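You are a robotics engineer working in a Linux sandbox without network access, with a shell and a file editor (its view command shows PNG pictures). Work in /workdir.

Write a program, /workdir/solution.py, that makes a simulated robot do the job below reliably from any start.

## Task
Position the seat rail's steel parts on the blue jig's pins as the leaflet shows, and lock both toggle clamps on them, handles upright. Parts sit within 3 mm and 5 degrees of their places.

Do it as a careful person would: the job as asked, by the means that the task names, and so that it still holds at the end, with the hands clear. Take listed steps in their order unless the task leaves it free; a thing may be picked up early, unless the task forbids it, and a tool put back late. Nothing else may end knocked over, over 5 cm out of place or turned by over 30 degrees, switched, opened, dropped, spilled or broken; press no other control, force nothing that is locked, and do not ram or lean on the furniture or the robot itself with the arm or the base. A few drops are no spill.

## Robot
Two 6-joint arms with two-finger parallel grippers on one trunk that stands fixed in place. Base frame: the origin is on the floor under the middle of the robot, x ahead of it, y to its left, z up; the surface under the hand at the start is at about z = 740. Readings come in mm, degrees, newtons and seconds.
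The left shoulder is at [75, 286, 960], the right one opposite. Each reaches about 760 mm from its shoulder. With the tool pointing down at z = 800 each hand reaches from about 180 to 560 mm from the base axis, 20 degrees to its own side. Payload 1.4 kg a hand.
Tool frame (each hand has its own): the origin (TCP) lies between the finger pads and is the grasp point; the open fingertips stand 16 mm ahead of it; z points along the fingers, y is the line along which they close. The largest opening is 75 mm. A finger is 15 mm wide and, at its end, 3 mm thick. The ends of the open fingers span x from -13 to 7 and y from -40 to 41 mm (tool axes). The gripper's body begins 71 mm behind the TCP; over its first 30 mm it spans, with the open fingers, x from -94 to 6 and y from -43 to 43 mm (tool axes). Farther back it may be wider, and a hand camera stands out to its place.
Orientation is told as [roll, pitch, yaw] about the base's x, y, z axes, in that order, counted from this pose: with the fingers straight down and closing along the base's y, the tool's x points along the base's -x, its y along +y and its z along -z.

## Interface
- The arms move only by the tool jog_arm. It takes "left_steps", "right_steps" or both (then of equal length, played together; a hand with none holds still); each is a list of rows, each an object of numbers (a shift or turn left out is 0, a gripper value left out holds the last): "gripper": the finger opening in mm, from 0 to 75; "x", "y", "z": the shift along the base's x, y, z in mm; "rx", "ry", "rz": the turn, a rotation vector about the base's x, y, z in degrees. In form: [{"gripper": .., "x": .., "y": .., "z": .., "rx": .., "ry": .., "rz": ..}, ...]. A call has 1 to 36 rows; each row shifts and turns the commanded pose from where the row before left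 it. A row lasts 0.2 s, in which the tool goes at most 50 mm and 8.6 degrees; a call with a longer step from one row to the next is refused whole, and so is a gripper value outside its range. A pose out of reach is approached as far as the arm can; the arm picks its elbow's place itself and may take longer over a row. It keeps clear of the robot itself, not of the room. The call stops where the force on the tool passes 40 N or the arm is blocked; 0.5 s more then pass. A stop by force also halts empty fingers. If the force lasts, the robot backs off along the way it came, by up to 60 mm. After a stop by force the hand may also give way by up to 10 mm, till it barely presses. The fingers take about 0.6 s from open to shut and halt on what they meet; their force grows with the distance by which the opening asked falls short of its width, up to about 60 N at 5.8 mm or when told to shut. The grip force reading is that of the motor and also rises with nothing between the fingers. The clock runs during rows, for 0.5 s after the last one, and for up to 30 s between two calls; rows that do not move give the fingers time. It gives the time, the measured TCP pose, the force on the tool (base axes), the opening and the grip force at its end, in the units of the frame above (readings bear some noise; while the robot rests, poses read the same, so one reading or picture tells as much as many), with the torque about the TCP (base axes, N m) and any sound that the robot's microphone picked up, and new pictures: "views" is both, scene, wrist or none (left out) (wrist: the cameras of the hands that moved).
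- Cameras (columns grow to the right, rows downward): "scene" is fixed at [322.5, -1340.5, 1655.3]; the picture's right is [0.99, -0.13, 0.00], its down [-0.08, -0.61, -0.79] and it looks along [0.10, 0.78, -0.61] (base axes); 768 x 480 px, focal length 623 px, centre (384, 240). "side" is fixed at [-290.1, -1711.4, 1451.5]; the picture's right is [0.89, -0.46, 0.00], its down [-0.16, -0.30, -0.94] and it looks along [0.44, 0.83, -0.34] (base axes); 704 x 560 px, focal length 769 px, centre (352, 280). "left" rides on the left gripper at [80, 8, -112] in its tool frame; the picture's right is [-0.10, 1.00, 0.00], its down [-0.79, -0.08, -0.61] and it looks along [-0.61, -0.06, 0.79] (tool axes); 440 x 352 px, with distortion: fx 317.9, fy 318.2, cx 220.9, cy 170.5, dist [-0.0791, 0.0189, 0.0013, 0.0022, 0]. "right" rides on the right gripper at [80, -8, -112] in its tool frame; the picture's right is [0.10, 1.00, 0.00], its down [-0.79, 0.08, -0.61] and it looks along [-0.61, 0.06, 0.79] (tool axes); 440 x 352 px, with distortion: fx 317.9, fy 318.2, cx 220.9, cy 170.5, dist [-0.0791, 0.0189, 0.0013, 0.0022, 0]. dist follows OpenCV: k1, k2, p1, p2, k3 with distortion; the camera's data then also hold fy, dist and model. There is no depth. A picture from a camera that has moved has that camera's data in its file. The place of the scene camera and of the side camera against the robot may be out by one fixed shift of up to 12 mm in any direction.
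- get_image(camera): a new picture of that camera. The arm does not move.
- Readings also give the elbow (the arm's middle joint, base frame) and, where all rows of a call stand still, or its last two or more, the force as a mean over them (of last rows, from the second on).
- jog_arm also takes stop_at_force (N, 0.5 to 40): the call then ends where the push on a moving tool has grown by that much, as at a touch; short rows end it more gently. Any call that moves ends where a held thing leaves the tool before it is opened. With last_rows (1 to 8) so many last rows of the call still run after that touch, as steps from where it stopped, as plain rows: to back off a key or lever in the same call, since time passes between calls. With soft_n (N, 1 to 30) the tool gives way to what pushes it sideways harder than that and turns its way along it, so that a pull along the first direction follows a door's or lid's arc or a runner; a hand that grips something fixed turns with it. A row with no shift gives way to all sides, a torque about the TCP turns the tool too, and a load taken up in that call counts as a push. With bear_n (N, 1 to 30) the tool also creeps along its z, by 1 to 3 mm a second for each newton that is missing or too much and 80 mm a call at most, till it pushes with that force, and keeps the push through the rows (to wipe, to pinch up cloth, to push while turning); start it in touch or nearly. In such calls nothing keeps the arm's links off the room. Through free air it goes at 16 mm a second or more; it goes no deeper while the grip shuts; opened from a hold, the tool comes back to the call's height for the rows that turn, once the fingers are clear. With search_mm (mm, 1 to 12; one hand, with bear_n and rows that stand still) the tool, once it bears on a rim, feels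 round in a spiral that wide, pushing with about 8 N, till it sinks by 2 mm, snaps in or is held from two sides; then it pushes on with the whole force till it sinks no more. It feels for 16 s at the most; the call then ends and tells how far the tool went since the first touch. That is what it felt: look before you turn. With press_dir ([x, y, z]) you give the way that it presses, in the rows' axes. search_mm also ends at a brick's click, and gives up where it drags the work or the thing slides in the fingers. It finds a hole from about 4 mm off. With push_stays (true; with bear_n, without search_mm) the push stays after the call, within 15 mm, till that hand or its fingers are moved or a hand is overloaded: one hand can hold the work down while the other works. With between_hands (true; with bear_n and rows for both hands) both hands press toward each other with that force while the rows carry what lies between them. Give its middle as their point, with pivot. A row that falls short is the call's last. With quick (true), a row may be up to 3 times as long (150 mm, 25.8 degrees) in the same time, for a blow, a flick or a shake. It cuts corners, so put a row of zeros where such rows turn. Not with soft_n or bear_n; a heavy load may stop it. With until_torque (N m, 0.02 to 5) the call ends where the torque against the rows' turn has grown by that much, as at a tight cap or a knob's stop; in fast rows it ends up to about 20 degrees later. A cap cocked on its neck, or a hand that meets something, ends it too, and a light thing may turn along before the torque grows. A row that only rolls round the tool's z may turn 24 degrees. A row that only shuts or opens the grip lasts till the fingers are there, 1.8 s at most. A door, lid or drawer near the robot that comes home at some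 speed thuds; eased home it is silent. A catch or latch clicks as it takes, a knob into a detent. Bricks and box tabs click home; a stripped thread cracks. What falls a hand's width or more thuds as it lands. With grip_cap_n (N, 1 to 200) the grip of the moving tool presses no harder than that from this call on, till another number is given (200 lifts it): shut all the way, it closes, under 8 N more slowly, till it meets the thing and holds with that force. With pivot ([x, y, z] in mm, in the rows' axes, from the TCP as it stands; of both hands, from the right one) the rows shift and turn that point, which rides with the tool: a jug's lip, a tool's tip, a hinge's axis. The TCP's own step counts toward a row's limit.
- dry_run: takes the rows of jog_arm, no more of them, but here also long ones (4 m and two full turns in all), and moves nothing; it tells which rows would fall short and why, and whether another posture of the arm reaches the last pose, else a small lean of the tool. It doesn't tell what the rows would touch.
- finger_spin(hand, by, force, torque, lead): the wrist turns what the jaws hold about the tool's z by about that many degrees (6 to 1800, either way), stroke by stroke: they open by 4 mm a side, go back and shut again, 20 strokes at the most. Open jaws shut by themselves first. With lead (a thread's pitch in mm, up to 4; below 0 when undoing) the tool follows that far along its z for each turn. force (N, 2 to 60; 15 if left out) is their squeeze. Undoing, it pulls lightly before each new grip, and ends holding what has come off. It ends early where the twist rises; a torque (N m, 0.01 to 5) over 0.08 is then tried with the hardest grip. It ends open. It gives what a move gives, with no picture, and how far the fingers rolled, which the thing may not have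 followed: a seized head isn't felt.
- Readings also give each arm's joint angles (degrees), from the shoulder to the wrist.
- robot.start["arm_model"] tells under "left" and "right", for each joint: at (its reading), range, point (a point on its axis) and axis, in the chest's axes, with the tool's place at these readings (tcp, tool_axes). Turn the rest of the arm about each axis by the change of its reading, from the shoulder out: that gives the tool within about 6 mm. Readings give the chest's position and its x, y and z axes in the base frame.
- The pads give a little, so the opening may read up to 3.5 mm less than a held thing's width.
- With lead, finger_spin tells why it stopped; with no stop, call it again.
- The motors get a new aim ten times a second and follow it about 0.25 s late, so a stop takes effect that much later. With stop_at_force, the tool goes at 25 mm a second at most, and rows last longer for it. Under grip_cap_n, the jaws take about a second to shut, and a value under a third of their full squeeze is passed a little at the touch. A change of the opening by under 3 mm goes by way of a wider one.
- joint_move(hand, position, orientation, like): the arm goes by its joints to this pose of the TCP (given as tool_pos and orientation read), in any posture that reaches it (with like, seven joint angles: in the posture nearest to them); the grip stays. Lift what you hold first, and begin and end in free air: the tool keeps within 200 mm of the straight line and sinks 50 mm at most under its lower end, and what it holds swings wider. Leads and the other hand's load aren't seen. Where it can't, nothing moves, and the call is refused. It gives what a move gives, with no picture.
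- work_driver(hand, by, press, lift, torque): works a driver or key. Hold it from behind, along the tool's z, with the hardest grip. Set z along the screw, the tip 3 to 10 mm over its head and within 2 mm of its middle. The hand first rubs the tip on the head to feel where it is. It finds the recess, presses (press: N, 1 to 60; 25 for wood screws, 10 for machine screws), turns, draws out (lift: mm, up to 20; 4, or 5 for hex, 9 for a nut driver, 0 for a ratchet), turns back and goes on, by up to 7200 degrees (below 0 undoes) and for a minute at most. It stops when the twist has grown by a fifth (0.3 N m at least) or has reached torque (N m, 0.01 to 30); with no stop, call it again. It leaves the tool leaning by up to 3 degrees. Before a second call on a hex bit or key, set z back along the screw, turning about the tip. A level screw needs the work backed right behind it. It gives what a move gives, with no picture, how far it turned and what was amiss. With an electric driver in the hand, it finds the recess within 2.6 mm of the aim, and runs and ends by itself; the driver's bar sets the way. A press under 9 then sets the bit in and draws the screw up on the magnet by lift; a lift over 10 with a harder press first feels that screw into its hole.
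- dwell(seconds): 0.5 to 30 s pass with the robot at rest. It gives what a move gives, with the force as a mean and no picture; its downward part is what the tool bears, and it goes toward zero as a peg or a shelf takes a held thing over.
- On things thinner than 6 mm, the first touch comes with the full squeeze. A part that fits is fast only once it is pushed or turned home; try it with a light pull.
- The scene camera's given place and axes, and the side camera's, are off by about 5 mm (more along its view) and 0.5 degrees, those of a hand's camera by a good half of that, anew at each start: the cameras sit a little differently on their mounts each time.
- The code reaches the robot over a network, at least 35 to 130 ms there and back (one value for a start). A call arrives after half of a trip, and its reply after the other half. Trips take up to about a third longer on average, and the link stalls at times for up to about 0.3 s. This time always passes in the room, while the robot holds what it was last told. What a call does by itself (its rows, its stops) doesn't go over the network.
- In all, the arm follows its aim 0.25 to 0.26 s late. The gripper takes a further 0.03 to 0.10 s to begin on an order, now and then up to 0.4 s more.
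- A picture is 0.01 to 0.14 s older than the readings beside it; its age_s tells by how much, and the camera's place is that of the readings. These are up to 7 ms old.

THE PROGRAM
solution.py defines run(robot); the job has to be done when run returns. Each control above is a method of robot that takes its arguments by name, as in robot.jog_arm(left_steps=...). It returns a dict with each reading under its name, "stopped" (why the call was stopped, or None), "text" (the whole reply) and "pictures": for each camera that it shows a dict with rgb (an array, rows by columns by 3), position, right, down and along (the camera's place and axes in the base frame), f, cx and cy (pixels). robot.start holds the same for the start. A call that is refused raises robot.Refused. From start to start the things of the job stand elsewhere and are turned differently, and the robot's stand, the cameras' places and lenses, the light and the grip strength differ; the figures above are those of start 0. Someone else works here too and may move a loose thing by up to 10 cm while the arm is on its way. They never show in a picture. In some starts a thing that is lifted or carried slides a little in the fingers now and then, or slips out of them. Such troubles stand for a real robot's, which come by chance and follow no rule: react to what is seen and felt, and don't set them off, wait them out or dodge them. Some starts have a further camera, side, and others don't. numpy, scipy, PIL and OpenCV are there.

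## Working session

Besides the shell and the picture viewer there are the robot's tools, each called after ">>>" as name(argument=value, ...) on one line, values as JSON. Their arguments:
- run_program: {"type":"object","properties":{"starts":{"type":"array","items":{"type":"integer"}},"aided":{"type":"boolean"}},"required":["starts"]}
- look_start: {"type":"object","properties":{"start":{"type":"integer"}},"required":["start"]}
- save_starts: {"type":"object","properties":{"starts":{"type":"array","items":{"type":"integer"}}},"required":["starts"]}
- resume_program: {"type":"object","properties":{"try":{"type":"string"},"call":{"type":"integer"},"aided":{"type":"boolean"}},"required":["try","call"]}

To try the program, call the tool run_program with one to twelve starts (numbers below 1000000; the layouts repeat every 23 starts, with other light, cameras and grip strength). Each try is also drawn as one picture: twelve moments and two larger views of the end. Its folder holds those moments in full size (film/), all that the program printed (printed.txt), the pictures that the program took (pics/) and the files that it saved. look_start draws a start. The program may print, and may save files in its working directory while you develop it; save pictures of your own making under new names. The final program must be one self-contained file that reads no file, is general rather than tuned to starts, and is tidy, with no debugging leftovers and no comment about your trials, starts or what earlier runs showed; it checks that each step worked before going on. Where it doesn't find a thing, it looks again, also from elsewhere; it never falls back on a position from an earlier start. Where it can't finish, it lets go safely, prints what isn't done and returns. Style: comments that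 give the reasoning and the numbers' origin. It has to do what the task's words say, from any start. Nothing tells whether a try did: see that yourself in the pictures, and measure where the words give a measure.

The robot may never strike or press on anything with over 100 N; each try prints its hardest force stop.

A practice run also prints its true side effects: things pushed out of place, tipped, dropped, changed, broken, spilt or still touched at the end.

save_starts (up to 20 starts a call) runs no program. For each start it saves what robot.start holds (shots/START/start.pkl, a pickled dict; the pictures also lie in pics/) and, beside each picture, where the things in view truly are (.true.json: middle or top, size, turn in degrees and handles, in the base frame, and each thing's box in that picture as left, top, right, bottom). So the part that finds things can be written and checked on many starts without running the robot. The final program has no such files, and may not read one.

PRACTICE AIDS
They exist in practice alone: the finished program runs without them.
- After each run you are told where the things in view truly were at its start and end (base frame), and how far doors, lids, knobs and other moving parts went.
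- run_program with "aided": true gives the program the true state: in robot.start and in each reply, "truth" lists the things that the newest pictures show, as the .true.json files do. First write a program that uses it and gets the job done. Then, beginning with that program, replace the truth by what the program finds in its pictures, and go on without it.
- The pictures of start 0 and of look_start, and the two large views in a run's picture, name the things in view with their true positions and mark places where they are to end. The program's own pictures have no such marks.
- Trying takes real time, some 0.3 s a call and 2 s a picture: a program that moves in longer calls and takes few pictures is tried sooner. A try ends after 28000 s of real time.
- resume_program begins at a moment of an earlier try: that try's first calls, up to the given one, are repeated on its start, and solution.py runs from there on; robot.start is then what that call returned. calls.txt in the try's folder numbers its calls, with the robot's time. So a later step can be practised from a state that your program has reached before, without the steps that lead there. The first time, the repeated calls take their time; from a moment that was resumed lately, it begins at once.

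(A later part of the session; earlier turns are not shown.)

```bash
cd /workdir && cat src/p5* src/p6* src/p7*
```

```text
# ---------------------------------------------------------------------------- belief

class Thing:
    """A thing of the job. Its pose is that of its parent (the room, a hand or the jig), then
    its pivot, then an uncertain twist, then the rest."""

    def __init__(self, kind):
        self.kind, self.parent, self.pivot, self.rest = kind, None, np.eye(4), np.eye(4)
        self.known = False  # found, and not missed since
        self.sightings = 0  # plain views of it since it was found
        self.grip = self.origin = None  # how and where it was last taken
        self.tried = []  # the hands and grips that were tried on it where it lies
        self.fit = None  # its good fit in the newest picture, if there was one


class Belief:
    """A Kalman filter over the errors of the arms and cameras and the poses of the things."""

    # An arm's errors: the zeros of its joints, their yield to gravity, and a twist each at the
    # shoulder and the tool. Usual values (for the right arm) and spreads are from calibrating
    # both arms on the jig; the spreads have room to spare.
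    ARM_USUAL = np.r_[[0.0] * 6, 0.4, 0.15, 0.6, -0.55, 0, -0.3, -3.4, -0.12, -1.14, 0, 0.5, 0.5, -2.3, 0.14, -0.25, 0.3]
    ARM_SPREAD = np.r_[1, 1, 1, 3, 3, 3, [0.3] * 4, 10, 4, 3, 0.25, 0.25, 0.05, [1.0] * 3, [0.2] * 3]
    BACKLASH = 0.08  # of joint 1, which no weight holds to one side
    # What this model leaves; it is a new error after some 25 degrees of travel.
    DRIFT, DRIFT_TRAVEL = np.array([0.6, 0.6, 0.6, 0.15, 0.15, 0.15]), 25.0
    HAND_CAMERA = np.array([2.5, 2.5, 3.0, 0.3, 0.3, 0.3])
    ROOM_CAMERA = np.array([9.0, 9.0, 10.0, 0.5, 0.5, 0.5])

    def __init__(self, joints):
        self.x, self.P, self.slots = np.zeros(0), np.zeros((0, 0)), {}
        self.q, self.mounts, self.play = dict(joints), dict(MOUNT), dict.fromkeys(HANDS, 0.0)
        for hand in HANDS:
            self.renew((hand, "arm"), self.ARM_SPREAD)
            self.renew((hand, "drift"), self.DRIFT)
            self.renew((hand, "camera"), self.HAND_CAMERA)

    def renew(self, key, sigmas):
        """Forget all about one block of unknowns."""
        if key not in self.slots:
            self.slots[key] = np.arange(len(sigmas)) + len(self.x)
            self.x, self.P = np.pad(self.x, (0, len(sigmas))), np.pad(self.P, (0, len(sigmas)))
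        k = self.slots[key]
        self.x[k], self.P[k], self.P[:, k] = 0, 0, 0
        self.P[k, k] = np.square(sigmas)

    def loosen(self, key, sigmas):
        self.P[self.slots[key], self.slots[key]] += np.square(sigmas)

    def put(self, thing, T, sigmas, parent=None, pivot=None):
        """Begin anew with a thing at T in its parent's frame."""
        thing.parent, thing.pivot, thing.known = parent, T if pivot is None else pivot, True
        thing.rest = inv(thing.pivot) @ T
        self.renew(thing, sigmas)

    def add_camera(self, camera, picture):
        U, _, Vt = np.linalg.svd(np.c_[picture["right"], picture["down"], picture["along"]])
        self.mounts[camera] = pose(U @ Vt, picture["position"])
        self.renew((camera, "camera"), self.ROOM_CAMERA)

    def moved(self, hand, q):
        k, kept = self.slots[hand, "drift"], math.exp(-np.linalg.norm(q - self.q[hand]) / self.DRIFT_TRAVEL)
        self.play[hand] = np.clip(self.play[hand] + q[0] - self.q[hand][0], -self.BACKLASH, self.BACKLASH)
        self.q[hand] = q
        self.x[k] *= kept
        self.P[k] *= kept
        self.P[:, k] *= kept
        self.loosen((hand, "drift"), self.DRIFT * math.sqrt(1 - kept ** 2))

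    def tool(self, hand, q=None):
        """Where the fingers truly are when the motors read q."""
        q, e = self.q[hand] if q is None else q, self.ARM_USUAL + self.x[self.slots[hand, "arm"]]
        true = q + e[:6] + np.concatenate([[-self.play[hand]], e[6:10] * (levers(q) - (1.2, 1, 0.2, 0)), [0]])
        s = SIDE[hand]
        mirror, shoulder = np.array([1, s, 1, s, 1, s]), shift(60, -300 * s, 960)
        return (shoulder @ twist(e[10:16] * mirror) @ inv(shoulder) @ forward(hand, true)
                @ twist(e[16:] * mirror + self.x[self.slots[hand, "drift"]]))

    def joints(self, hand, T):
        """What the motors have to read for the fingers to be at T truly."""
        wanted = inverse(hand, T)
        q = wanted - self.x[self.slots[hand, "arm"][:6]]
        for _ in range(2 if leeway(q) > -8 else 0):
            q = q + wanted - inverse(hand, self.tool(hand, q))
        return q

    def camera(self, name):
        mount = self.mounts[name] @ twist(self.x[self.slots[name, "camera"]])
        return self.tool(name) @ mount if name in HANDS else mount

    def place(self, thing):
        """The pose in the room of a thing, or of a hand by its name."""
        if thing is None or thing in HANDS:
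            return np.eye(4) if thing is None else self.tool(thing)
        return self.place(thing.parent) @ thing.pivot @ twist(self.x[self.slots[thing]]) @ thing.rest

    def unknowns(self, thing):
        if thing is None or thing in HANDS:
            return [] if thing is None else [(thing, "arm"), (thing, "drift")]
        return [thing] + self.unknowns(thing.parent)

    def seen_from(self, camera, thing):
        """A thing's pose in a camera's frame, and how it twists with each unknown."""
        ends = [set(self.unknowns(camera if camera in HANDS else None)), set(self.unknowns(thing))]
        T, J = inv(self.camera(camera)) @ self.place(thing), np.zeros((6, len(self.x)))
        for key in (ends[0] ^ ends[1]) | {(camera, "camera")}:
            for i in self.slots[key]:
                self.x[i] += 0.01
                J[:, i] = untwist(inv(self.camera(camera) @ T) @ self.place(thing)) / 0.01
                self.x[i] -= 0.01
        return T, J

    def sight(self, view, thing, kind, blockers=(), doubt=None):
        """Fit a thing about where it is believed to be, or within a further doubt; None if it is out of view."""
        T, J = self.seen_from(view.camera, thing)
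        # A fit is never better than the wire model: 0.2 mm across the view, 0.3 % of the distance along it.
        line = T[:3, :3].T @ carry(T, kind.wire.points.mean(0))
        floor = np.diag([0.2] * 3 + [0.1] * 3) ** 2
        floor[:3, :3] += np.outer(line, line) * 0.003 ** 2
        extra = 0 if doubt is None else J[:, self.slots[thing]] * np.square(doubt) @ J[:, self.slots[thing]].T
        fit = match(view, kind, T, J @ self.P @ J.T + floor + extra, blockers)
        if fit is not None:
            fit.floor, fit.doubt = floor, doubt
        return fit

    def learn(self, camera, thing, fit):
        """The filter's update from a fit."""
        if fit.doubt is not None:
            self.loosen(thing, fit.doubt)
        T, J = self.seen_from(camera, thing)
        S, error = J @ self.P @ J.T + fit.floor, untwist(inv(T) @ fit.pose)
        gain = self.P @ J.T @ np.linalg.inv(S)
        self.x += gain @ error
        if np.abs(error[3:]).max() > 1:  # so large a step isn't linear; make up for it
            aim = fit.pose @ twist(-fit.floor @ np.linalg.solve(S, error))
            T, J = self.seen_from(camera, thing)
            S = J @ self.P @ J.T + fit.floor
            gain = self.P @ J.T @ np.linalg.inv(S)
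            self.x += gain @ untwist(inv(T) @ aim)
        self.P -= gain @ (S - np.linalg.inv(np.linalg.inv(S) + fit.information)) @ gain.T
        self.P = (self.P + self.P.T) / 2


# ---------------------------------------------------------------------------- motion

FIRM = 200  # as a limit for the grip, in newtons: none


class Setback(Exception):
    """A step didn't work out; it may when tried again."""


class Slip(Setback):
    """The robot felt a part leave its fingers."""


class Arm:
    """Drives one arm by its joints, in the angles that its motors read."""

    # A moving joint trails its command by this much, and joints 2 to 5 by more with the weight
    # that their gears bear (measured by going to and fro in many postures).
    FRICTION, GEARING = np.array([0.38, 0.43, 0.43, 0.6, 0.63, 0.73]), np.array([0.85, 0.5, 0.25, 0])
    # Fading swings, from well over the friction to well under it, in two rows each.
    SWINGS = (np.linspace(1.35, 0.5, 8) * (-1) ** np.arange(8)).repeat(2)[:, None]
    SAG = np.array([0, -0.25, -0.05, -0.08, 0, 0])  # what a command usually needs on top of the joints' goal
    STIFFNESS = np.array([80, 80, 80, 10, 10, 10])  # N m per radian, from how far the joints yield to a part's weight

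    def __init__(self, robot, hand):
        self.robot, self.hand = robot, hand
        self.on_move = lambda hand, q: None
        self.note(robot.start)
        self.sag = self.SAG.copy()
        self.aim = self.q + self.sag  # the command, which the rows add to
        self.load = None  # the weight in the fingers, and its centre in the tool frame

    def note(self, reply):
        self.q, self.gap = read_joints(reply, self.hand), reply[self.hand + "_finger_gap"]
        self.angles = [float(angle) for angle in reply[self.hand + "_joint angles"]]
        self.on_move(self.hand, self.q)

    def anchor(self):
        """Make sure that the robot's command is the aim: rows only add to it, and it may have dropped some."""
        T = forward(self.hand, self.aim)
        R = T[:3, :3] @ DOWN
        angles = np.degrees([math.atan2(R[2, 1], R[2, 2]), -math.asin(R[2, 0]), math.atan2(R[1, 0], R[0, 0])])
        with contextlib.suppress(self.robot.Refused):  # the next steps still go by what is measured
            self.note(self.robot.joint_move(hand=self.hand, position=T[:3, 3].tolist(), orientation=angles.tolist(), like=self.angles))

    def friction(self, q):
        return self.FRICTION + np.pad(self.GEARING * np.abs(levers(q)), 1)

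    def bias(self, q):
        """What a command needs on top of q to hold the arm there, with its load."""
        if self.load is None:
            return self.sag
        weight, centre = self.load
        heights = np.array([carry(forward(self.hand, q + step), centre)[2] for step in np.eye(7, 6) * np.degrees(0.01)])
        torques = weight * (heights[:6] - heights[6]) / 0.01 / 1000
        return self.sag + np.degrees(torques / self.STIFFNESS)

    def play(self, aims, gap=None, **options):
        """Send joint commands as rows, cut to the longest step that a row may take."""
        path = [self.aim]
        for aim in aims:
            step = untwist(inv(forward(self.hand, path[-1])) @ forward(self.hand, aim))
            pieces = int(max(np.linalg.norm(step[:3]) / 46, np.linalg.norm(step[3:]) / 8)) + 1
            path.extend(np.linspace(path[-1], aim, pieces + 1)[1:])
        for first in range(0, len(path) - 1, 36):
            piece, rows = path[first:first + 37], []
            for A, B in itertools.pairwise(forward(self.hand, q) for q in piece):
                values = np.r_[B[:3, 3] - A[:3, 3], untwist(B @ inv(A))[3:]]
                rows.append(dict(zip(("x", "y", "z", "rx", "ry", "rz"), map(float, values))))
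            if gap is not None:
                rows[0]["gripper"] = float(gap)
            try:
                reply = self.robot.jog_arm(**{self.hand + "_steps": rows}, **options)
            except self.robot.Refused as refusal:
                raise Setback(str(refusal)) from refusal
            self.note(reply)
            self.aim = piece[-1]
            if reply["stopped"] or "out of reach" in reply["text"]:  # the robot has dropped the rest of its command
                self.aim = self.q + self.bias(self.q)
                self.anchor()
                if reply["stopped"]:
                    raise (Slip if "left the tool" in reply["stopped"] else Setback)(reply["stopped"])
                break

    def glide(self, path, gap=None):
        """Go through waypoints (joints, speed), easing in and out of each leg and leading each joint by its friction."""
        aims, q = [], self.q
        for goal, speed in path:
            poses = [forward(self.hand, q + (goal - q) * i / 4) for i in range(5)]
            steps = np.array([untwist(inv(A) @ B) for A, B in zip(poses, poses[1:])])
            # Full speed is 36 mm or 6.5 degrees a row; faster, the soft arm swings past its goal.
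            length = 4 * max(np.linalg.norm(steps[:, :3], axis=1).max() / 36, np.linalg.norm(steps[:, 3:], axis=1).max() / 6.5) / speed
            count = math.ceil(length + min(3.0, 2.5 * math.sqrt(length)))
            pace = np.minimum(np.minimum(np.arange(count), np.arange(count)[::-1]) + 1, 4)
            way = np.clip((goal - q) / 0.3, -1, 1)
            leg = [at + self.bias(at) + way * self.friction(at) for at in q + np.outer(np.cumsum(pace) / pace.sum(), goal - q)]
            if aims and len(aims) + len(leg) > 32:
                self.play(aims, gap)
                aims = []
            aims, q = aims + leg, goal
        self.play(aims + [aims[-1], aims[-1], q + self.bias(q)], gap)

    def nudge(self, goal, shake=False):
        """A small move. The command goes past the goal by the friction and returns to it, so no force is left.

        That is good to about 2 mm. Shaking works the friction out of the joints and is three times as exact."""
        bias, friction = self.bias(goal), self.friction(goal)
        aims = self.q + np.outer((0.5, 1, 1), goal - self.q) + np.clip((goal - self.q) / 0.3, -1, 1) * friction
        # One joint swings against its neighbours, which keeps the tool within some 2 mm sideways.
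        against = np.arange(6) == (2 if goal[2] > 45 else 3)
        swings = goal + self.SWINGS * np.where(against, -friction, friction) if shake else []
        self.play(np.array([*aims, *swings, goal]) + bias)

    def home_in(self, goal):
        """In free air, what is still amiss after shaking is the arm's sag in this posture."""
        self.nudge(goal, shake=True)
        self.sag = (self.sag + 0.3 * np.clip(goal - self.q, -1, 1)).clip(-0.7, 0.7)

    def grip(self, gap, force=FIRM):
        """Move the fingers with the arm slack, leaving any load to what it rests on."""
        self.load = None
        self.play([self.q + self.sag] * 5, gap, grip_cap_n=force)


# ------------------------------------------------------------------------------ room

class Place:
    """Where a part is to go: on the jig, with its pins' tips standing that far through it, or on the table."""

    def __init__(self, T, jig=None, through=0.0):
        self.pose, self.jig, self.through = T, jig, through


class Room:
    """The things of the job: finds them, keeps track of them and tells how near an arm comes to them."""

    # The table in front of the robot's shelf, as far as the arms could reach.
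    CELLS = np.array([(x, y, TABLE_Z) for x in range(170, 840, 20) for y in range(-760, 761, 20)])
    ZONE = Body([box(160, 850, -770, 770, TABLE_Z, TABLE_Z + 40)])
    NEAR = 500.0  # a hand's camera tells the small parts apart up to this distance
    SLID = np.array([4, 1.5, 4, 4, 8, 4])  # how far a part may slide in the fingers between two looks

    def __init__(self, robot, arms):
        self.robot, self.arms = robot, arms
        self.belief = Belief({hand: arm.q for hand, arm in arms.items()})
        self.jig, self.leaflet, self.clamps = Thing(JIG), Thing(LEAFLET), [Thing(CLAMP), Thing(CLAMP)]
        self.parts = [Thing(kind) for kind, places in STEPS for _ in places]
        self.unseen = np.ones(len(self.CELLS))  # how likely each cell is to hold a missing thing
        self.ground = np.zeros((2, 2))  # a rectangle that is sure to be table, as two corners in the jig's frame
        self.places = {kind: [Place(pose(rz(turn), (0, y, z)), self.jig, tip - z - kind.holes[0, 2]) for y, z, turn, tip in spots]
                       for kind, spots in STEPS}
        self.loaded = {}  # each part that has been seen to sit on the jig, and its place
        self.jig_views = dict.fromkeys(HANDS, 0)
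        self.lenses = {hand: View(hand, robot.start["pictures"][hand]) for hand in HANDS}  # for planning views
        for view in self.lenses.values():
            self.mask_hand(view)

    def place(self, thing):
        return self.belief.place(thing)

    def angle(self, clamp, axle):
        """How far a clamp's handle is from upright."""
        up = (inv(self.place(self.jig) @ axle) @ self.place(clamp))[:3, 2]
        return math.degrees(math.atan2(up[1], up[2]))

    def missing(self):
        return [thing for thing in [self.jig, self.leaflet] + self.parts if not thing.known]

    def held(self, hand):
        return next((part for part in self.parts if part.known and part.parent == hand), None)

    def lose(self, thing):
        """A thing isn't where it was. It was moved by 100 mm at most, or fell not much farther."""
        distance = np.linalg.norm(self.CELLS[:, :2] - self.place(thing)[:2, 3], axis=1)
        self.unseen = (self.unseen if self.missing() else 0) + 0.02 + np.exp(-0.5 * (distance / 90) ** 2)
        thing.known, thing.parent, thing.sightings = False, None, 0

    def vacant(self, kind):
        return [place for place in self.places[kind] if place not in self.loaded.values()]

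    def loose(self):
        return [part for part in self.parts if part.known and part.parent is None]

    def note_ground(self):
        """The jig is bolted square to the table, so the table spans at least the things on it."""
        for thing in [self.jig, self.leaflet] + self.loose():
            points = np.vstack([self.ground, carry(inv(self.place(self.jig)) @ self.place(thing), thing.kind.skin)[:, :2]])
            self.ground = np.array([points.min(0), points.max(0)])

    def solids(self, skip=()):
        """Each known obstacle's body and pose."""
        things = [self.jig, self.leaflet] + self.clamps + self.parts
        feet = [(CLAMP_FOOT, self.place(self.jig) @ axle) for axle in CLAMP_AXLES if self.jig.known]
        return [(thing.kind.body, self.place(thing)) for thing in things if thing.known and thing not in skip] + feet

    def arm_cloud(self, hand):
        return np.vstack([carry_balls(self.belief.tool(hand), hand_balls(self.arms[hand].gap)), link_balls(hand, self.arms[hand].q)])

    def look(self, camera, doubts={}):
        """Take a picture and learn from it all that it shows. doubts: how far some things may be off."""
        picture = self.robot.get_image(camera=camera)["pictures"][camera]
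        if camera not in self.belief.mounts:
            self.belief.add_camera(camera, picture)
        view = View(camera, picture)
        self.mask_robot(view)
        # The jig comes first: it tells the most about where the camera is.
        things = [self.jig] + self.parts + self.clamps + [self.leaflet]
        for thing in things:
            thing.fit = None
            if thing.known:
                self.track(view, thing, doubts.get(thing))
        if self.missing():
            self.search(view)
        if camera in HANDS and self.jig.fit:
            self.jig_views[camera] += self.jig.fit.share > 0.3
        return view

    def mask_hand(self, view):
        hand, belief, gap = view.camera, self.belief, self.arms[view.camera].gap
        if gap > 60 and not self.held(hand):  # the open fingers tell how the camera sits on the hand
            fit = belief.sight(view, hand, Fingers(hand, gap))
            if fit and fit.quality > 0.5:
                belief.learn(hand, hand, fit)
        rack = box(-30, 8, -gap / 2 - 27, 33 - gap / 2, -70, -58) * (1, SIDE[hand], 1)
        gripper = Body([V for solid in FINGER for V in finger_pair(solid, gap)] + [rack, box(-94, 3, -60, 60, -101, -66)])
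        view.mask |= view.outline(gripper, inv(belief.camera(hand)) @ belief.tool(hand), 3)
        view.mask[300:] = 1  # the gripper's body

    def mask_robot(self, view):
        camera, belief = view.camera, self.belief
        if camera in HANDS:
            self.mask_hand(view)
        C = inv(belief.camera(camera))
        view.mask |= view.outline(SHELF, C, 4)
        for hand in HANDS:
            cloud = link_balls(hand, belief.q[hand])[:12] if hand == camera else self.arm_cloud(hand)
            view.cover(carry_balls(C, cloud))
        view.edge_maps = {}

    def blockers(self, camera, thing):
        """The other bodies that may stand between a camera and a thing, in the camera's frame."""
        C = inv(self.belief.camera(camera))
        aim, found = carry(C @ self.place(thing), thing.kind.body.middle), []
        for body, T in self.solids(skip=[thing]):
            middle = carry(C @ T, body.middle)
            nearest = aim * np.clip(middle @ aim / (aim @ aim), 0, 1)
            if np.linalg.norm(middle - nearest) < body.radius + thing.kind.body.radius:
                found.append((body, C @ T))
        return found

    def screened(self, hand, thing):
        """Whether other things, such as a clamp's handle, hide most of a thing from a hand's camera."""
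        T = inv(self.belief.camera(hand)) @ self.place(thing)
        return thing.known and Trace(self.lenses[hand], thing.kind, T, self.blockers(hand, thing)).share < 0.5

    def track(self, view, thing, doubt):
        """Fit a known thing. A loose one that should be in plain view and isn't is lost."""
        belief, kind = self.belief, thing.kind
        points = carry(inv(belief.camera(view.camera)) @ self.place(thing), kind.skin)
        shown, distance = view.shows(points).mean(), np.linalg.norm(points.mean(0))
        if shown == 0 or (kind.body.radius * view.focal[0] / distance < 7):  # too small to be fitted
            return
        blockers = self.blockers(view.camera, thing)
        fit = belief.sight(view, thing, kind, blockers)
        loose = thing in self.parts and thing.parent is None
        if doubt is None and (loose or thing.parent == view.camera):
            doubt = kind.spread if loose else self.SLID
        if doubt is not None:
            other = belief.sight(view, thing, kind, blockers, doubt)
            # The freer fit has to be clearly better, and not just by bringing more of the wire into view.
            if other and other.good and not (fit and fit.good and (other.score < 1.1 * fit.score + 2 or other.quality < 1.08 * fit.quality)):
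                fit = other
        plain = bool(fit) and fit.share > 0.6 and distance < self.NEAR
        if fit and fit.good:
            belief.learn(view.camera, thing, fit)
            thing.fit, thing.sightings = fit, thing.sightings + plain
        elif loose and plain:
            self.lose(thing)

    def search(self, view):
        """Look for the missing things in what is left of a picture."""
        belief, camera = self.belief, view.camera
        cells = carry(inv(belief.camera(camera)), self.CELLS)
        if view.shows(cells).sum() < 20:
            return
        colours = view.colours(view.project(cells[view.shows(cells)]))
        # Big things first, so that their holes and corners aren't taken for small ones.
        for kinds in ([JIG], [LEAFLET], [CHANNEL, PANEL], [SEAT, BELT, BULKHEAD], [NUT]):
            if kinds[0].body.radius < 100 and not (camera in HANDS and self.jig.known):
                break  # the room's camera is too far off to tell the small parts apart
            missing = {thing.kind: thing for thing in self.missing() if thing.kind in kinds}
            hidden = self.hidden(view) if missing else None
            finds = [find for thing in missing.values() for find in self.candidates(view, thing, colours, hidden)]
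            taken = []
            for _, kind, T in sorted(finds, key=lambda find: -find[0]):
                thing = next((thing for thing in self.missing() if thing.kind is kind), None)
                if thing and all(kind.body.distance(carry(inv(T), spots)).min() > 0 for spots in taken):
                    belief.put(thing, T, kind.spread)
                    self.track(view, thing, None)
                    thing.known = thing.fit is not None
                taken.append(carry(T, kind.skin))
            if kinds == [JIG] and missing and self.jig.known:
                for clamp, axle in zip(self.clamps, CLAMP_AXLES):
                    belief.put(clamp, axle @ pose(rx(-CLAMP_OPEN)), [0.3, 0.3, 0.3, 2, 0.2, 0.2], parent=self.jig)
        self.rule_out(view, colours)

    def rule_out(self, view, colours):
        """Bare table holds no missing thing. A small spot on it that is too far off to be told is worth a visit."""
        cells, hidden = carry(inv(self.belief.camera(view.camera)), self.CELLS), self.hidden(view)
        pixels, distance, shown = view.project(cells), np.linalg.norm(cells, axis=1), view.shows(cells)
        _, blobs, stats, _ = cv2.connectedComponentsWithStats(((colours["bare"] < 0.5) & ~hidden).astype(np.uint8))
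        size = np.sqrt(stats[blobs, cv2.CC_STAT_AREA]) * (blobs > 0) * np.median(distance[shown]) / view.focal[0]
        spot, patch = (view.sample(cv2.dilate(area.astype(np.uint8), np.ones((11, 11), np.uint8)), pixels) > 0
                       for area in ((size > 10) & (size < 80), size >= 80))
        self.unseen *= np.select([~shown, spot & (distance > self.NEAR), spot | patch, view.sample(hidden, pixels)], [1, 8, 0.3, 0.7], 0.1)
        self.unseen = self.unseen.clip(1e-4, 30)

    def hidden(self, view):
        """The pixels that the robot and the known things take up."""
        C = inv(self.belief.camera(view.camera))
        return view.mask + sum(view.outline(body, C @ T, 2) for body, T in self.solids()) > 0

    def candidates(self, view, thing, colours, hidden):
        """Places in a picture where both the edges and the colours are those of a thing: (score, kind, pose)."""
        belief, camera, kind = self.belief, view.camera, thing.kind
        C = belief.camera(camera)
        zone = view.outline(self.ZONE, inv(C), 0) if kind is not LEAFLET else 1
        marked, bare = np.where(hidden, 0.3, colours[kind.colour] * zone), np.where(hidden, 0.6, colours["bare"])
        finds = []
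        for T in propose(view, C, kind, marked, bare):
            if (kind.body.radius < 100 and apart(T, C) > 1.1 * self.NEAR) or (kind is LEAFLET and T[:2, 0] @ T[:2, 3] < 0):
                continue  # too far to be told apart, or a leaflet that faces away from the robot
            belief.put(thing, T, kind.spread)
            fit = belief.sight(view, thing, kind, self.blockers(camera, thing))
            if fit and fit.good and kind is JIG:  # only its label tells its two ends apart
                belief.put(thing, C @ fit.pose @ pose(rz(180)), kind.spread)
                fit = max(fit, belief.sight(view, thing, kind) or fit, key=lambda fit: fit.score)
            thing.known = False
            if fit and fit.quality > 0.55 and fit.share > (0.7 if thing in self.parts else 0.4):
                inside, around = (view.project(carry(fit.pose, spots)) for spots in (kind.marks, kind.fringe))
                if view.sample(marked, inside).mean() * view.sample(bare, around).mean() > 0.25:
                    found = C @ fit.pose
                    finds.append((fit.score * fit.quality, kind, lying(*found[:2, 3], math.degrees(math.atan2(found[1, 0], found[0, 0])))))
        return finds
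```

```bash
cd /workdir && cat src/p8*
```

```text
# -------------------------------------------------------------------------- planning

BLOCKED = 1000.0  # the cost of what can't be done; the farther from possible, the more is added


def ranked(options):
    """The possible ones of some (cost, ...) tuples, cheapest first."""
    return sorted((option for option in options if option[0] < BLOCKED), key=lambda option: option[0])


class Grip:
    """One way to hold a part: the tool's pose in the part's frame, and the jaws' openings."""

    def __init__(self, tool, pinch):
        self.pose, self.pinch, self.cost = tool, pinch, 0.0
        self.coming, self.way = tool, UP  # the pose before the jaws close, and the way out from there
        # To come, to hold and to leave.
        self.wide, self.shut, self.free = min(abs(pinch.width + 14), 75), 0 if pinch.width > 0 else 75, min(abs(pinch.width + 7), 75)

    @classmethod
    def shaped(cls, kind, pinch, at, pitch, skew=0.0, lean=0.0, slant=0.0, higher=0.0):
        """A pinch in the frame at, pitched about the closing axis and coming at a slant between the pads."""
        askew = pose(rz(skew) @ rx(lean))
        tool = pose(ry(-pitch) @ DOWN, (0, 0, higher + HALF_TIP * abs(math.sin(math.radians(pitch))))) @ shift(*-FINGERTIP)
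        grip = cls(at @ tool, pinch)
        grip.coming, grip.way = at @ askew @ tool, (at @ askew)[:3, :3] @ ry(slant) @ UP
        # Pitched fingers that close across a long part hold it at a corner only, about which its weight can swing it.
        grip.cost = (pinch.cost + (pitch / (12 if kind.body.radius > 100 and pinch.axis else 30)) ** 2 + (kind.weight * pinch.spot[1] / 70) ** 2
                     + abs(skew) / 6 + abs(lean) / 3 + abs(slant) / 20 + higher)
        return grip

    def like(self, other):
        """Whether two grips are within some 20 degrees of each other."""
        return np.abs(self.pose - other.pose)[:3, :3].max() < 0.36

    def fits(self, kind):
        """Whether the hand keeps off the part, with the jaws set to pass it by 3 mm a side."""
        def clear(tool, gap):
            return clearance(kind.body, inv(tool), hand_balls(gap)) > 0.5

        for width in self.pinch.width + np.array([14, 22, 32, 44, 58]):
            if width * self.pinch.width > 0 and width <= 75 and clear(self.coming, abs(width - 6)):
                self.wide = abs(width)
                return clear(self.coming, self.wide) and clear(self.pose, self.free)
        return False


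def pinchings(kind):
    """Each pinch with its frame in each of the part's symmetric turns, with the hand either way round."""
    found = {}
    for pinch, turn, flip in itertools.product(kind.pinches, kind.turns, (0, 180)):
        at = turn @ pose(rz(pinch.axis + flip), pinch.spot)
        found.setdefault(tuple(at.round(2).flat), (pinch, at))
    return list(found.values())


GRIPS = {kind: [grip for pinch, at in pinchings(kind) for pitch in pinch.pitches
                if (grip := Grip.shaped(kind, pinch, at, pitch)).fits(kind) or pinch.in_holes] for kind, _ in STEPS}


class Space:
    """The obstacles for one arm. For plans, the other arm is taken to be parked, as it will be."""

    FAR = 60.0  # no distance beyond this matters
    LEVERS = np.radians([600, 600, 480, 280, 220, 150])  # mm that a degree of each joint moves the hand at most
    HALT, EFFORT = 80.0, 200  # what the halt at a waypoint costs, in mm of travel; how many legs are tested at most
    RAISED = np.array([10.0, 90.0, 65.0, 90.0])  # joints 2 to 5 with the hand high over the table and drawn in
    PARKED = np.array([-25.0, -9.0, 98.0, 86.0, 90.0, 0.0])  # beside the shoulder, the fingertips 280 mm over the table

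    def __init__(self, room, hand, skip=(), plan=True, slack=0.0):
        """slack: how much of the usual room to spare (mm, and degrees at the joints) a plan may have lost since it was made."""
        self.belief, self.hand, self.slack = room.belief, hand, slack
        solids = room.solids(skip=[room.held(hand), *skip]) + [(SHELF, np.eye(4))]
        if not room.jig.known:  # stay over anything as tall as the clamps
            solids.append((Body([box(160, 900, -900, 900, TABLE_Z, TABLE_Z + 190)]), np.eye(4)))
        if not room.leaflet.known:  # and out of the far half of the table
            solids.append((Body([box(520, 900, -900, 900, TABLE_Z, TABLE_Z + 280)]), np.eye(4)))
        self.solids = [(body, inv(T), carry(T, body.middle)) for body, T in solids]
        other = HANDS[hand == HANDS[0]]
        q = self.PARKED if plan else self.belief.q[other]
        self.other = np.vstack([carry_balls(self.belief.tool(other, q), ROUGH_BALLS), link_balls(other, q)])

    def gaps(self, q, cloud):
        """The distances of the hand's cloud, and of the forearm, from each obstacle near them."""
        links, points = link_balls(self.hand, q), carry(self.belief.tool(self.hand, q), cloud[:, :3])
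        arms = np.vstack([self.other, links[:12]])
        gaps = [(cdist(points, arms[:, :3]) - arms[:, 3] - cloud[:, 3:]).min(), (points[:, 2] - cloud[:, 3]).min() - TABLE_Z]
        points, radii = np.vstack([points, links[12:, :3]]), np.concatenate([cloud[:, 3], links[12:, 3]])
        low, high = (points - radii[:, None]).min(0), (points + radii[:, None]).max(0)
        for body, into, middle in self.solids:
            if np.linalg.norm(middle - middle.clip(low, high)) < body.radius + self.FAR:
                local = carry(into, points)
                near = np.linalg.norm(local - local.clip(body.low, body.high), axis=1) - radii < self.FAR
                gaps.append((body.distance(local[near]) - radii[near]).min(initial=self.FAR))
        return np.minimum(gaps, self.FAR)

    def cost(self, poses, cloud, margin=1.0):
        """How awkward it is to have the tool at these poses."""
        joints = []
        for T in poses:
            joints.append(self.belief.joints(self.hand, T))
            if leeway(joints[-1]) < 1 - self.slack:
                return BLOCKED + self.FAR - leeway(joints[-1])
        worst = 0.0
        for q in joints:
            gaps = self.gaps(q, cloud)
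            if gaps.min() < margin - self.slack:
                return BLOCKED + margin - gaps.min()
            # The straighter the elbow, the less exactly the arm comes to rest.
            worst = max(worst, 4 * np.exp(-gaps / 4).sum() + 3 * math.exp(-leeway(q) / 5) + 4 * math.exp((JOINT_MIN[2] - q[2]) / 12))
        return worst

    def waypoints(self, near, far, room):
        """Joints that may lead away from one end of a way: above it, beside it, drawn in and partly turned."""
        here = forward(self.hand, near)
        steps = [(0, 0, 35), (0, 0, 80), (0, 0, 130)] + [rz(angle) @ (90, 0, 15) for angle in range(0, 360, 45)]
        nodes = [inverse(self.hand, shift(*step) @ here) for step in steps]
        for up, drawn, rolled, swung in RANDOM.random((20, 4)) ** (1, 1.5, 2, 3):
            q = inverse(self.hand, shift(z=180 * up) @ here)
            q[1:5] += (self.RAISED - q[1:5]) * drawn
            q[[0, 5]] += (far - q)[[0, 5]] * (swung, rolled)
            nodes.append(q)
        # Out of a tight corner, each next one is the roomiest and highest of some small random steps.
        q = near
        while len(nodes) < 43 and room(q) < 40:
            trials = (q + RANDOM.normal(0, 18, (14, 6)) / self.LEVERS).clip(JOINT_MIN, JOINT_MAX)
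            q = max(trials, key=lambda trial: min(room(trial), 2 * room((q + trial) / 2)) + 0.2 * forward(self.hand, trial)[2, 3])
            nodes.append(q)
        return np.clip(nodes, JOINT_MIN, JOINT_MAX)

    def route(self, goal, cloud, margin):
        """A short way to the goal, as (joints, the least room on the leg to them); None if there is none.

        Each millimetre with less room than the margin costs a toll, and 14 mm less is too little."""
        known = {}

        def room(q):
            return known.get(q.tobytes()) or known.setdefault(q.tobytes(), self.gaps(q, cloud).min())

        def toll(gap):
            return 1 + 20 * np.square(np.maximum(margin - gap, 0) / 14)

        def leg(a, b):
            """The cost of a leg and its least room. It is halved until nothing can lie between the tested spots."""
            pieces, cost, tightest = [(a, b)], self.HALT, self.FAR
            for a, b in pieces:
                gaps, length = np.array([room(a), room(b)]), np.abs(b - a) @ self.LEVERS
                if (tightest := min(tightest, *gaps)) < least:
                    return 0, tightest
                if length > max(8, 1.2 * gaps.min(), gaps.sum() - 1.2 * margin):
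                    pieces += [(a, (a + b) / 2), ((a + b) / 2, b)]
                else:
                    cost += np.linalg.norm((b - a) * self.LEVERS) * toll(gaps).mean()
            return cost, tightest

        start = self.belief.q[self.hand]
        least, nodes, legs = min(margin - 14, room(start) - 1.5, room(goal) - 1.5), [start, goal], {}
        for rounds in range(self.EFFORT):
            # Legs are tested only when the cheapest chain needs them, with ever less hope in long and tight ones.
            if rounds in (1, self.EFFORT // 2) and not 0 < legs[0, 1][0] < 2 * self.HALT + np.linalg.norm((goal - start) * self.LEVERS):
                nodes += [q for ends in ((start, goal), (goal, start)) for q in self.waypoints(*ends, room) if room(q) > least]
            gaps, lengths = np.array([room(q) for q in nodes]), cdist(nodes * self.LEVERS, nodes * self.LEVERS)
            risk = lengths / np.add.outer(gaps, gaps).clip(5)
            costs = self.HALT + lengths * (np.add.outer(toll(gaps), toll(gaps)) / 6 + 2 / 3 + rounds * (0.01 + risk / 200))
            for (i, j), (cost, _) in legs.items():
                costs[i, j] = costs[j, i] = cost
            onward, chain = dijkstra(costs, indices=1, return_predecessors=True)[1], [0]
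            while chain[-1] > 1 or len(chain) == 1:
                chain.append(onward[chain[-1]])
            if chain[-1] != 1:
                continue
            links = [tuple(sorted(link)) for link in itertools.pairwise(chain)]
            untested = max((link for link in links if link not in legs), key=lambda link: risk[link], default=None)
            if untested is None:
                return [(nodes[k], legs[link][1]) for k, link in zip(chain[1:], links)]
            legs[untested] = leg(*(nodes[k] for k in untested))
        return None


class Planner:
    """Chooses grips, places to set a part down on the way, and places to look from."""

    DETOUR = 6.0  # setting a part down and taking it anew is worth it only to avoid a very tight or stretched move
    TIGHT = 8.0  # a grip that costs more has under 2 mm or 2 degrees to spare, or is far from plain
    RISK = 20.0  # of taking a part up to the jig, or 500 mm over the table, by its sloping faces
    SPACING = 15.0  # between a part that is set down and its neighbours
    SPOTS = np.array([lying(*spot) for spot in RANDOM.uniform((200, -560, 0), (640, 560, 360), (12000, 3))])

    def __init__(self, room):
        self.room, self.belief = room, room.belief

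    def pose_of(self, place):
        return self.room.place(place.jig) @ place.pose

    def rise(self, T):
        """How far a part at T is lifted straight up: clear of the pins' tips on the jig, else clear of its neighbours."""
        local = inv(self.room.place(self.room.jig)) @ T
        on_jig = np.all(np.abs(local[:2, 3]) < JIG.body.high[:2])
        return max(35.0, LONG_TIP + 18 - local[2, 3]) if on_jig else 35.0

    def stance(self, space, kind, T, grip, taking):
        """The cost of taking or leaving a part at T with a grip, with the way out from there."""
        tool, way = (grip.coming, grip.way) if taking else (grip.pose, UP)
        frames = [T @ shift(*way * height) for height in np.linspace(0, self.rise(T), int(self.rise(T) / 17) + 1)]
        cost = space.cost([frame @ tool for frame in frames], hand_balls(grip.wide if taking else grip.free))
        if cost < BLOCKED and way[2] < 0.99:  # at a slant, the part itself may meet something
            cost = max(cost, space.cost([frame @ tool for frame in frames[1:]], balls(carry(inv(tool), kind.skin), 0)))
        return cost

    def odd_grips(self, spaces, kind, T):
        """For a part that is far off or hemmed in: grips that come askew, leaning or at a slant, bred from random ones."""
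        choices = [(hand, pinch, at) for hand in HANDS for pinch, at in pinchings(kind) if not pinch.in_holes]

        def trial(choice, genes):
            (hand, pinch, at), genes = choice, genes.clip(-1, 1)
            grip = Grip.shaped(kind, pinch, at, *(genes * (45, pinch.skew, pinch.skew / 2, 60, 2) + (9, 0, 0, 0, 2)))
            spare = leeway(self.belief.joints(hand, T @ grip.coming))
            if spare < 1:
                return BLOCKED + Space.FAR - spare, choice, genes, grip
            cost = self.stance(spaces[hand], kind, T, grip, True) if grip.fits(kind) else 2 * BLOCKED
            return cost + grip.cost * (1 if cost < BLOCKED else 0.1), choice, genes, grip

        # Each choice keeps its own best, so that a near miss doesn't crowd out the others.
        best = [min((trial(choice, RANDOM.uniform(-1, 1, 5)) for _ in range(40)), key=lambda entry: entry[0]) for choice in choices]
        for kept, stride in ((12, 0.5), (8, 0.4), (5, 0.25), (3, 0.15), (3, 0.08)):
            best = sorted(best, key=lambda entry: entry[0])[:kept]
            for k, _ in itertools.product(range(len(best)), range(40)):
                _, choice, genes, _ = best[k]
                best[k] = min(best[k], trial(choice, genes + RANDOM.normal(0, stride, 5) * (RANDOM.random(5) < 0.5)), key=lambda entry: entry[0])
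        return [(cost, choice[0], grip) for cost, choice, _, grip in ranked(best)]

    def next_move(self, parts):
        """The best next move toward getting one of these parts onto the jig: (cost, part, hand, grip, place)."""
        room = self.room
        for odd in (False, True):
            moves = ranked(move for part in parts for move in self.moves(part, odd))
            if moves:
                return moves[0]
        # Other loose parts may be in the way. Then one of them is laid aside first.
        for part in [part for part in parts if part.parent not in HANDS]:
            others = [other for other in room.loose() if other is not part]
            for _, _, _, grip, place in self.moves(part, True, ignore=others):
                there, hand = self.pose_of(place), hand_balls(grip.wide)
                needed = np.vstack([carry_balls(room.place(part) @ grip.coming, hand), carry_balls(there @ grip.pose, hand),
                                    balls(carry(there, part.kind.skin), self.SPACING - 5)])
                for other in others:
                    if clearance(other.kind.body, room.place(other), needed) < 5:
                        for move in self.moves(other, True, aside=needed):
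                            return move
        raise Setback(f"no way to move the {parts[0].kind.name} is within reach")

    def moves(self, part, odd, ignore=(), aside=None):
        """The best move of a part, if it has one: to its place, or else, or if it is to go aside from a cloud, on the table."""
        room, kind, here = self.room, part.kind, self.room.place(part)
        spaces = {hand: Space(room, hand, skip=[part, *ignore]) for hand in HANDS}
        plain = [(hand, grip) for hand in HANDS for grip in GRIPS[kind]]
        if part.parent in HANDS:
            starts = [(0.0, part.parent, Grip(inv(here) @ self.belief.tool(part.parent), part.grip.pinch))]
        else:
            starts = ranked((grip.cost + self.stance(spaces[hand], kind, here, grip, True), hand, grip) for hand, grip in plain)
            if not (starts and starts[0][0] < self.TIGHT):
                starts = ranked(starts + self.odd_grips(spaces, kind, here)) if odd else []
            # What has failed once may well fail again.
            starts = ranked((cost + 3 * sum(hand == used and grip.like(old) for used, old in part.tried), hand, grip) for cost, hand, grip in starts)
        if not starts:
            return []

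        goals, known = [Place(place.pose @ turn, place.jig, place.through) for place in room.vacant(kind) for turn in kind.turns], {}

        def finish(hand, grip):
            """The cost of leaving the part at the best of its places. Symmetric grips come to the same poses there."""
            keys = [(hand, *(goal.pose @ grip.pose).round(1).flat) for goal in goals]
            for key, goal in zip(keys, goals):
                if key not in known:
                    known[key] = self.stance(spaces[hand], kind, self.pose_of(goal), grip, False) + self.RISK * grip.pinch.sloping
            return min(zip(map(known.get, keys), goals), key=lambda end: end[0])

        options, to_go = [], np.array([finish(hand, grip)[0] for hand, grip in plain])
        for cost, hand, grip in starts if aside is None else []:
            more, goal = finish(hand, grip)
            options.append((cost + more, hand, grip, goal))
        if not any(option[0] < starts[0][0] + self.DETOUR + to_go.min() for option in options):
            options += self.detours(part, spaces, starts, plain, to_go, *self.free_spots(part, ignore, aside))
        return [(cost, part, *rest) for cost, *rest in ranked(options)[:1]]

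    def detours(self, part, spaces, starts, plain, ends, spots, crowding):
        """A move to a spot on the table from which other grips, by way of one more spot at most, get the part to its place."""
        kind, here, grips = part.kind, self.room.place(part), [start[1:] for start in starts] + plain
        # The cost of each grip at each spot is guessed from its reach, and worked out when the best chain needs it.
        spare = np.array([leeway(inverse(hand, spots @ grip.pose)) for hand, grip in grips])
        table, exact = np.where(spare > 0, 3 + 6 * np.exp(-spare.clip(0) / 8), BLOCKED), np.zeros(spare.shape, bool)
        first, own = (np.array(costs)[:, None] for costs in ([start[0] for start in starts], [grip.cost for _, grip in plain]))
        distance = np.linalg.norm(spots[:, :3, 3] - here[:3, 3], axis=1)
        halt = self.DETOUR * (1 + 2 * crowding) + distance / 300
        first = first + np.outer([grip.pinch.sloping for _, _, grip in starts], self.RISK * distance / 500)
        for rounds in range(400 if len(spots) else 0):
            guess = table + ~exact * (rounds / 100)  # ever less hope in the untried
            lay, take = guess[:len(starts)] + halt, guess[len(starts):]
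            last = own + take + ends[:, None]
            second = take + halt + last.min(0)
            onward = own + take + np.minimum(ends, second.min(1))[:, None]
            total = first + lay + onward.min(0)
            start, spot = np.unravel_index(total.argmin(), total.shape)
            if total[start, spot] >= BLOCKED:
                break
            k = onward[:, spot].argmin()
            chain = [(start, spot), (len(starts) + k, spot)]
            if second[k].min() < ends[k]:
                chain += [(len(starts) + k, second[k].argmin()), (len(starts) + last[:, second[k].argmin()].argmin(), second[k].argmin())]
            link = next((link for link in chain if not exact[link]), None)
            if link is None:
                return [(total[start, spot], *grips[start], Place(spots[spot]))]
            hand, grip = grips[link[0]]
            table[link], exact[link] = self.stance(spaces[hand], kind, spots[link[1]], grip, link[0] >= len(starts)), True
        return []

    def free_spots(self, part, ignore, aside):
        """Poses on the table that are clear of a cloud and of all but the ignored things, and how many of those lie on each."""
        room, body = self.room, part.kind.body
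        skin, spots = part.kind.skin[::3], self.SPOTS
        # A part may overhang the known table a little.
        corners = (inv(room.place(room.jig)) @ spots @ np.c_[0.5 * box(*np.c_[body.low, body.high].flat), np.ones(8)].T)[:, :2]
        spots = spots[((corners > room.ground[0, :, None]) & (corners < room.ground[1, :, None])).all((1, 2))]

        def touch(other, T):
            local = inv(T) @ spots
            near = other.distance(local[:, :3, 3]) < body.radius + 2 * self.SPACING
            points = local[near, :3] @ np.c_[skin, np.ones(len(skin))].T
            near[near] = [other.distance(cloud.T).min() < self.SPACING for cloud in points]
            return near

        for solid in room.solids(skip=[part, *ignore]):
            spots = spots[~touch(*solid)]
        spots = spots[:1500]
        if aside is not None:
            spots = spots[[clearance(body, spot, aside) > self.SPACING for spot in spots]]
        return spots, sum(touch(other.kind.body, room.place(other)) for other in ignore)

    def swing(self, clamp, axle):
        """How to take a clamp's handle and swing it up: (hand, the tool's pose on the axle for each angle of the handle)."""
        now, options = self.room.angle(clamp, axle), []
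        at_axle = self.room.place(self.room.jig) @ axle
        spaces, cloud = {hand: Space(self.room, hand, skip=[clamp]) for hand in HANDS}, hand_balls(HANDLE + 14)

        def tool(angle, roll, pitch):
            return pose(rx(-angle)) @ shift(z=HANDLE_AT) @ pose(rz(roll) @ ry(-pitch) @ DOWN) @ shift(*-PINCH)

        def cost(hand, angle, roll, pitch):
            T = at_axle @ tool(angle, roll, pitch)
            if leeway(inverse(hand, T)) < -8 or clearance(CLAMP.body, inv(tool(0, roll, pitch)), cloud) < 3:
                return BLOCKED
            return spaces[hand].cost([T @ shift(z=-back) for back in (0, 40)], cloud, 8)

        # The pads let the round handle turn about their closing axis, but not gladly: the less, the better.
        for hand, roll in itertools.product(HANDS, range(0, 360, 15)):
            firsts, lasts = (ranked((cost(hand, angle, roll, pitch), pitch) for pitch in range(-100, 101, 10)) for angle in (now, 0))
            options += [(a + b + ((first - last) / 50) ** 2, hand, roll, first, last) for a, first in firsts for b, last in lasts]
        for _, hand, roll, first, last in ranked(options):
            def arc(angle):
                return tool(angle, roll, np.interp(angle, (0, max(now, 1)), (last, first)))

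            if spaces[hand].cost([at_axle @ arc(angle) for angle in np.linspace(-5, now, 9)], cloud, 8) < BLOCKED:
                return hand, arc
        raise Setback("a clamp's handle is out of reach")

    def viewpoints(self, hand, thing, R, distance, margin):
        """Joints that show a thing, with the tool about that far off and turned about as R."""
        room, space, cloud = self.room, Space(self.room, hand), hand_balls(75)
        here, others = room.place(thing), room.solids(skip=[thing])
        for spread in np.linspace(0, 1.5, 150):
            turned = twist(np.r_[0, 0, 0, RANDOM.normal(0, spread, 3) * (20, 20, 50)])[:3, :3] @ R
            # The free part of the picture, beyond the fingers, lies about a ray 23 degrees from the tool's axis.
            ahead = distance + 100 * spread * RANDOM.random()
            T = pose(turned, carry(here, thing.kind.centre) - turned @ (min(0, 33 - 0.42 * ahead), 0, ahead))
            if space.cost([T], cloud, margin) < BLOCKED:
                C = inv(T @ MOUNT[hand])
                if Trace(room.lenses[hand], thing.kind, C @ here, [(body, C @ S) for body, S in others]).share > 0.45:
                    yield self.belief.joints(hand, T)

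    def lookouts(self, wanted, hands, margin):
        """Poses of either hand, best first, by how much of the wanted cells they show: (hand, joints)."""
        room, options, wanted = self.room, [], wanted + 1e-9
        for body, T in room.solids(skip=[part for part in room.parts if part.sightings < 2]):
            wanted = wanted * np.where(body.distance(carry(inv(T), room.CELLS + (0, 0, 5))) < 10, 1e-3, 1)
        cells, wanted = room.CELLS[wanted > 0.02 * wanted.max()], wanted[wanted > 0.02 * wanted.max()]
        for hand in hands:
            space, view = Space(room, hand), room.lenses[hand]
            for _ in range(120):
                point = cells[RANDOM.choice(len(cells), p=wanted / wanted.sum())]
                heading = math.degrees(math.atan2(point[1] + 300 * SIDE[hand], point[0] - 60))
                R = rz(heading + RANDOM.uniform(-110, 110)) @ ry(RANDOM.uniform(-35, 35)) @ DOWN
                T = pose(R, point - R @ (MOUNT[hand][:3, 3] + RANDOM.uniform(300, 480) * np.array([-0.4, 0, 0.92])))
                q = self.belief.joints(hand, T)
                if leeway(q) > 2 and space.gaps(q, hand_balls(75)).min() > margin:
                    C = T @ MOUNT[hand]
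                    seen = carry(inv(C), cells)
                    # A cell counts if a part on it would be in view whole, and near enough to be told.
                    shown = np.all([view.shows(seen + step) for step in ((30, 30, 0), (-30, -30, 0), (30, -30, 0), (-30, 30, 0))], axis=0)
                    shown &= np.linalg.norm(seen, axis=1) < room.NEAR - 10
                    for body, into, _ in space.solids:
                        if body.radius > 150 and shown.any():
                            shown[shown] = ~body.hides(carry(into, C[:3, 3]), carry(into, cells[shown] + (0, 0, 5)))
                    effort = np.linalg.norm((q - self.belief.q[hand]) * Space.LEVERS)
                    options.append((wanted @ shown / (1 + effort / 2000), hand, q))
        return [option[1:] for option in sorted(options, key=lambda option: -option[0])]
```

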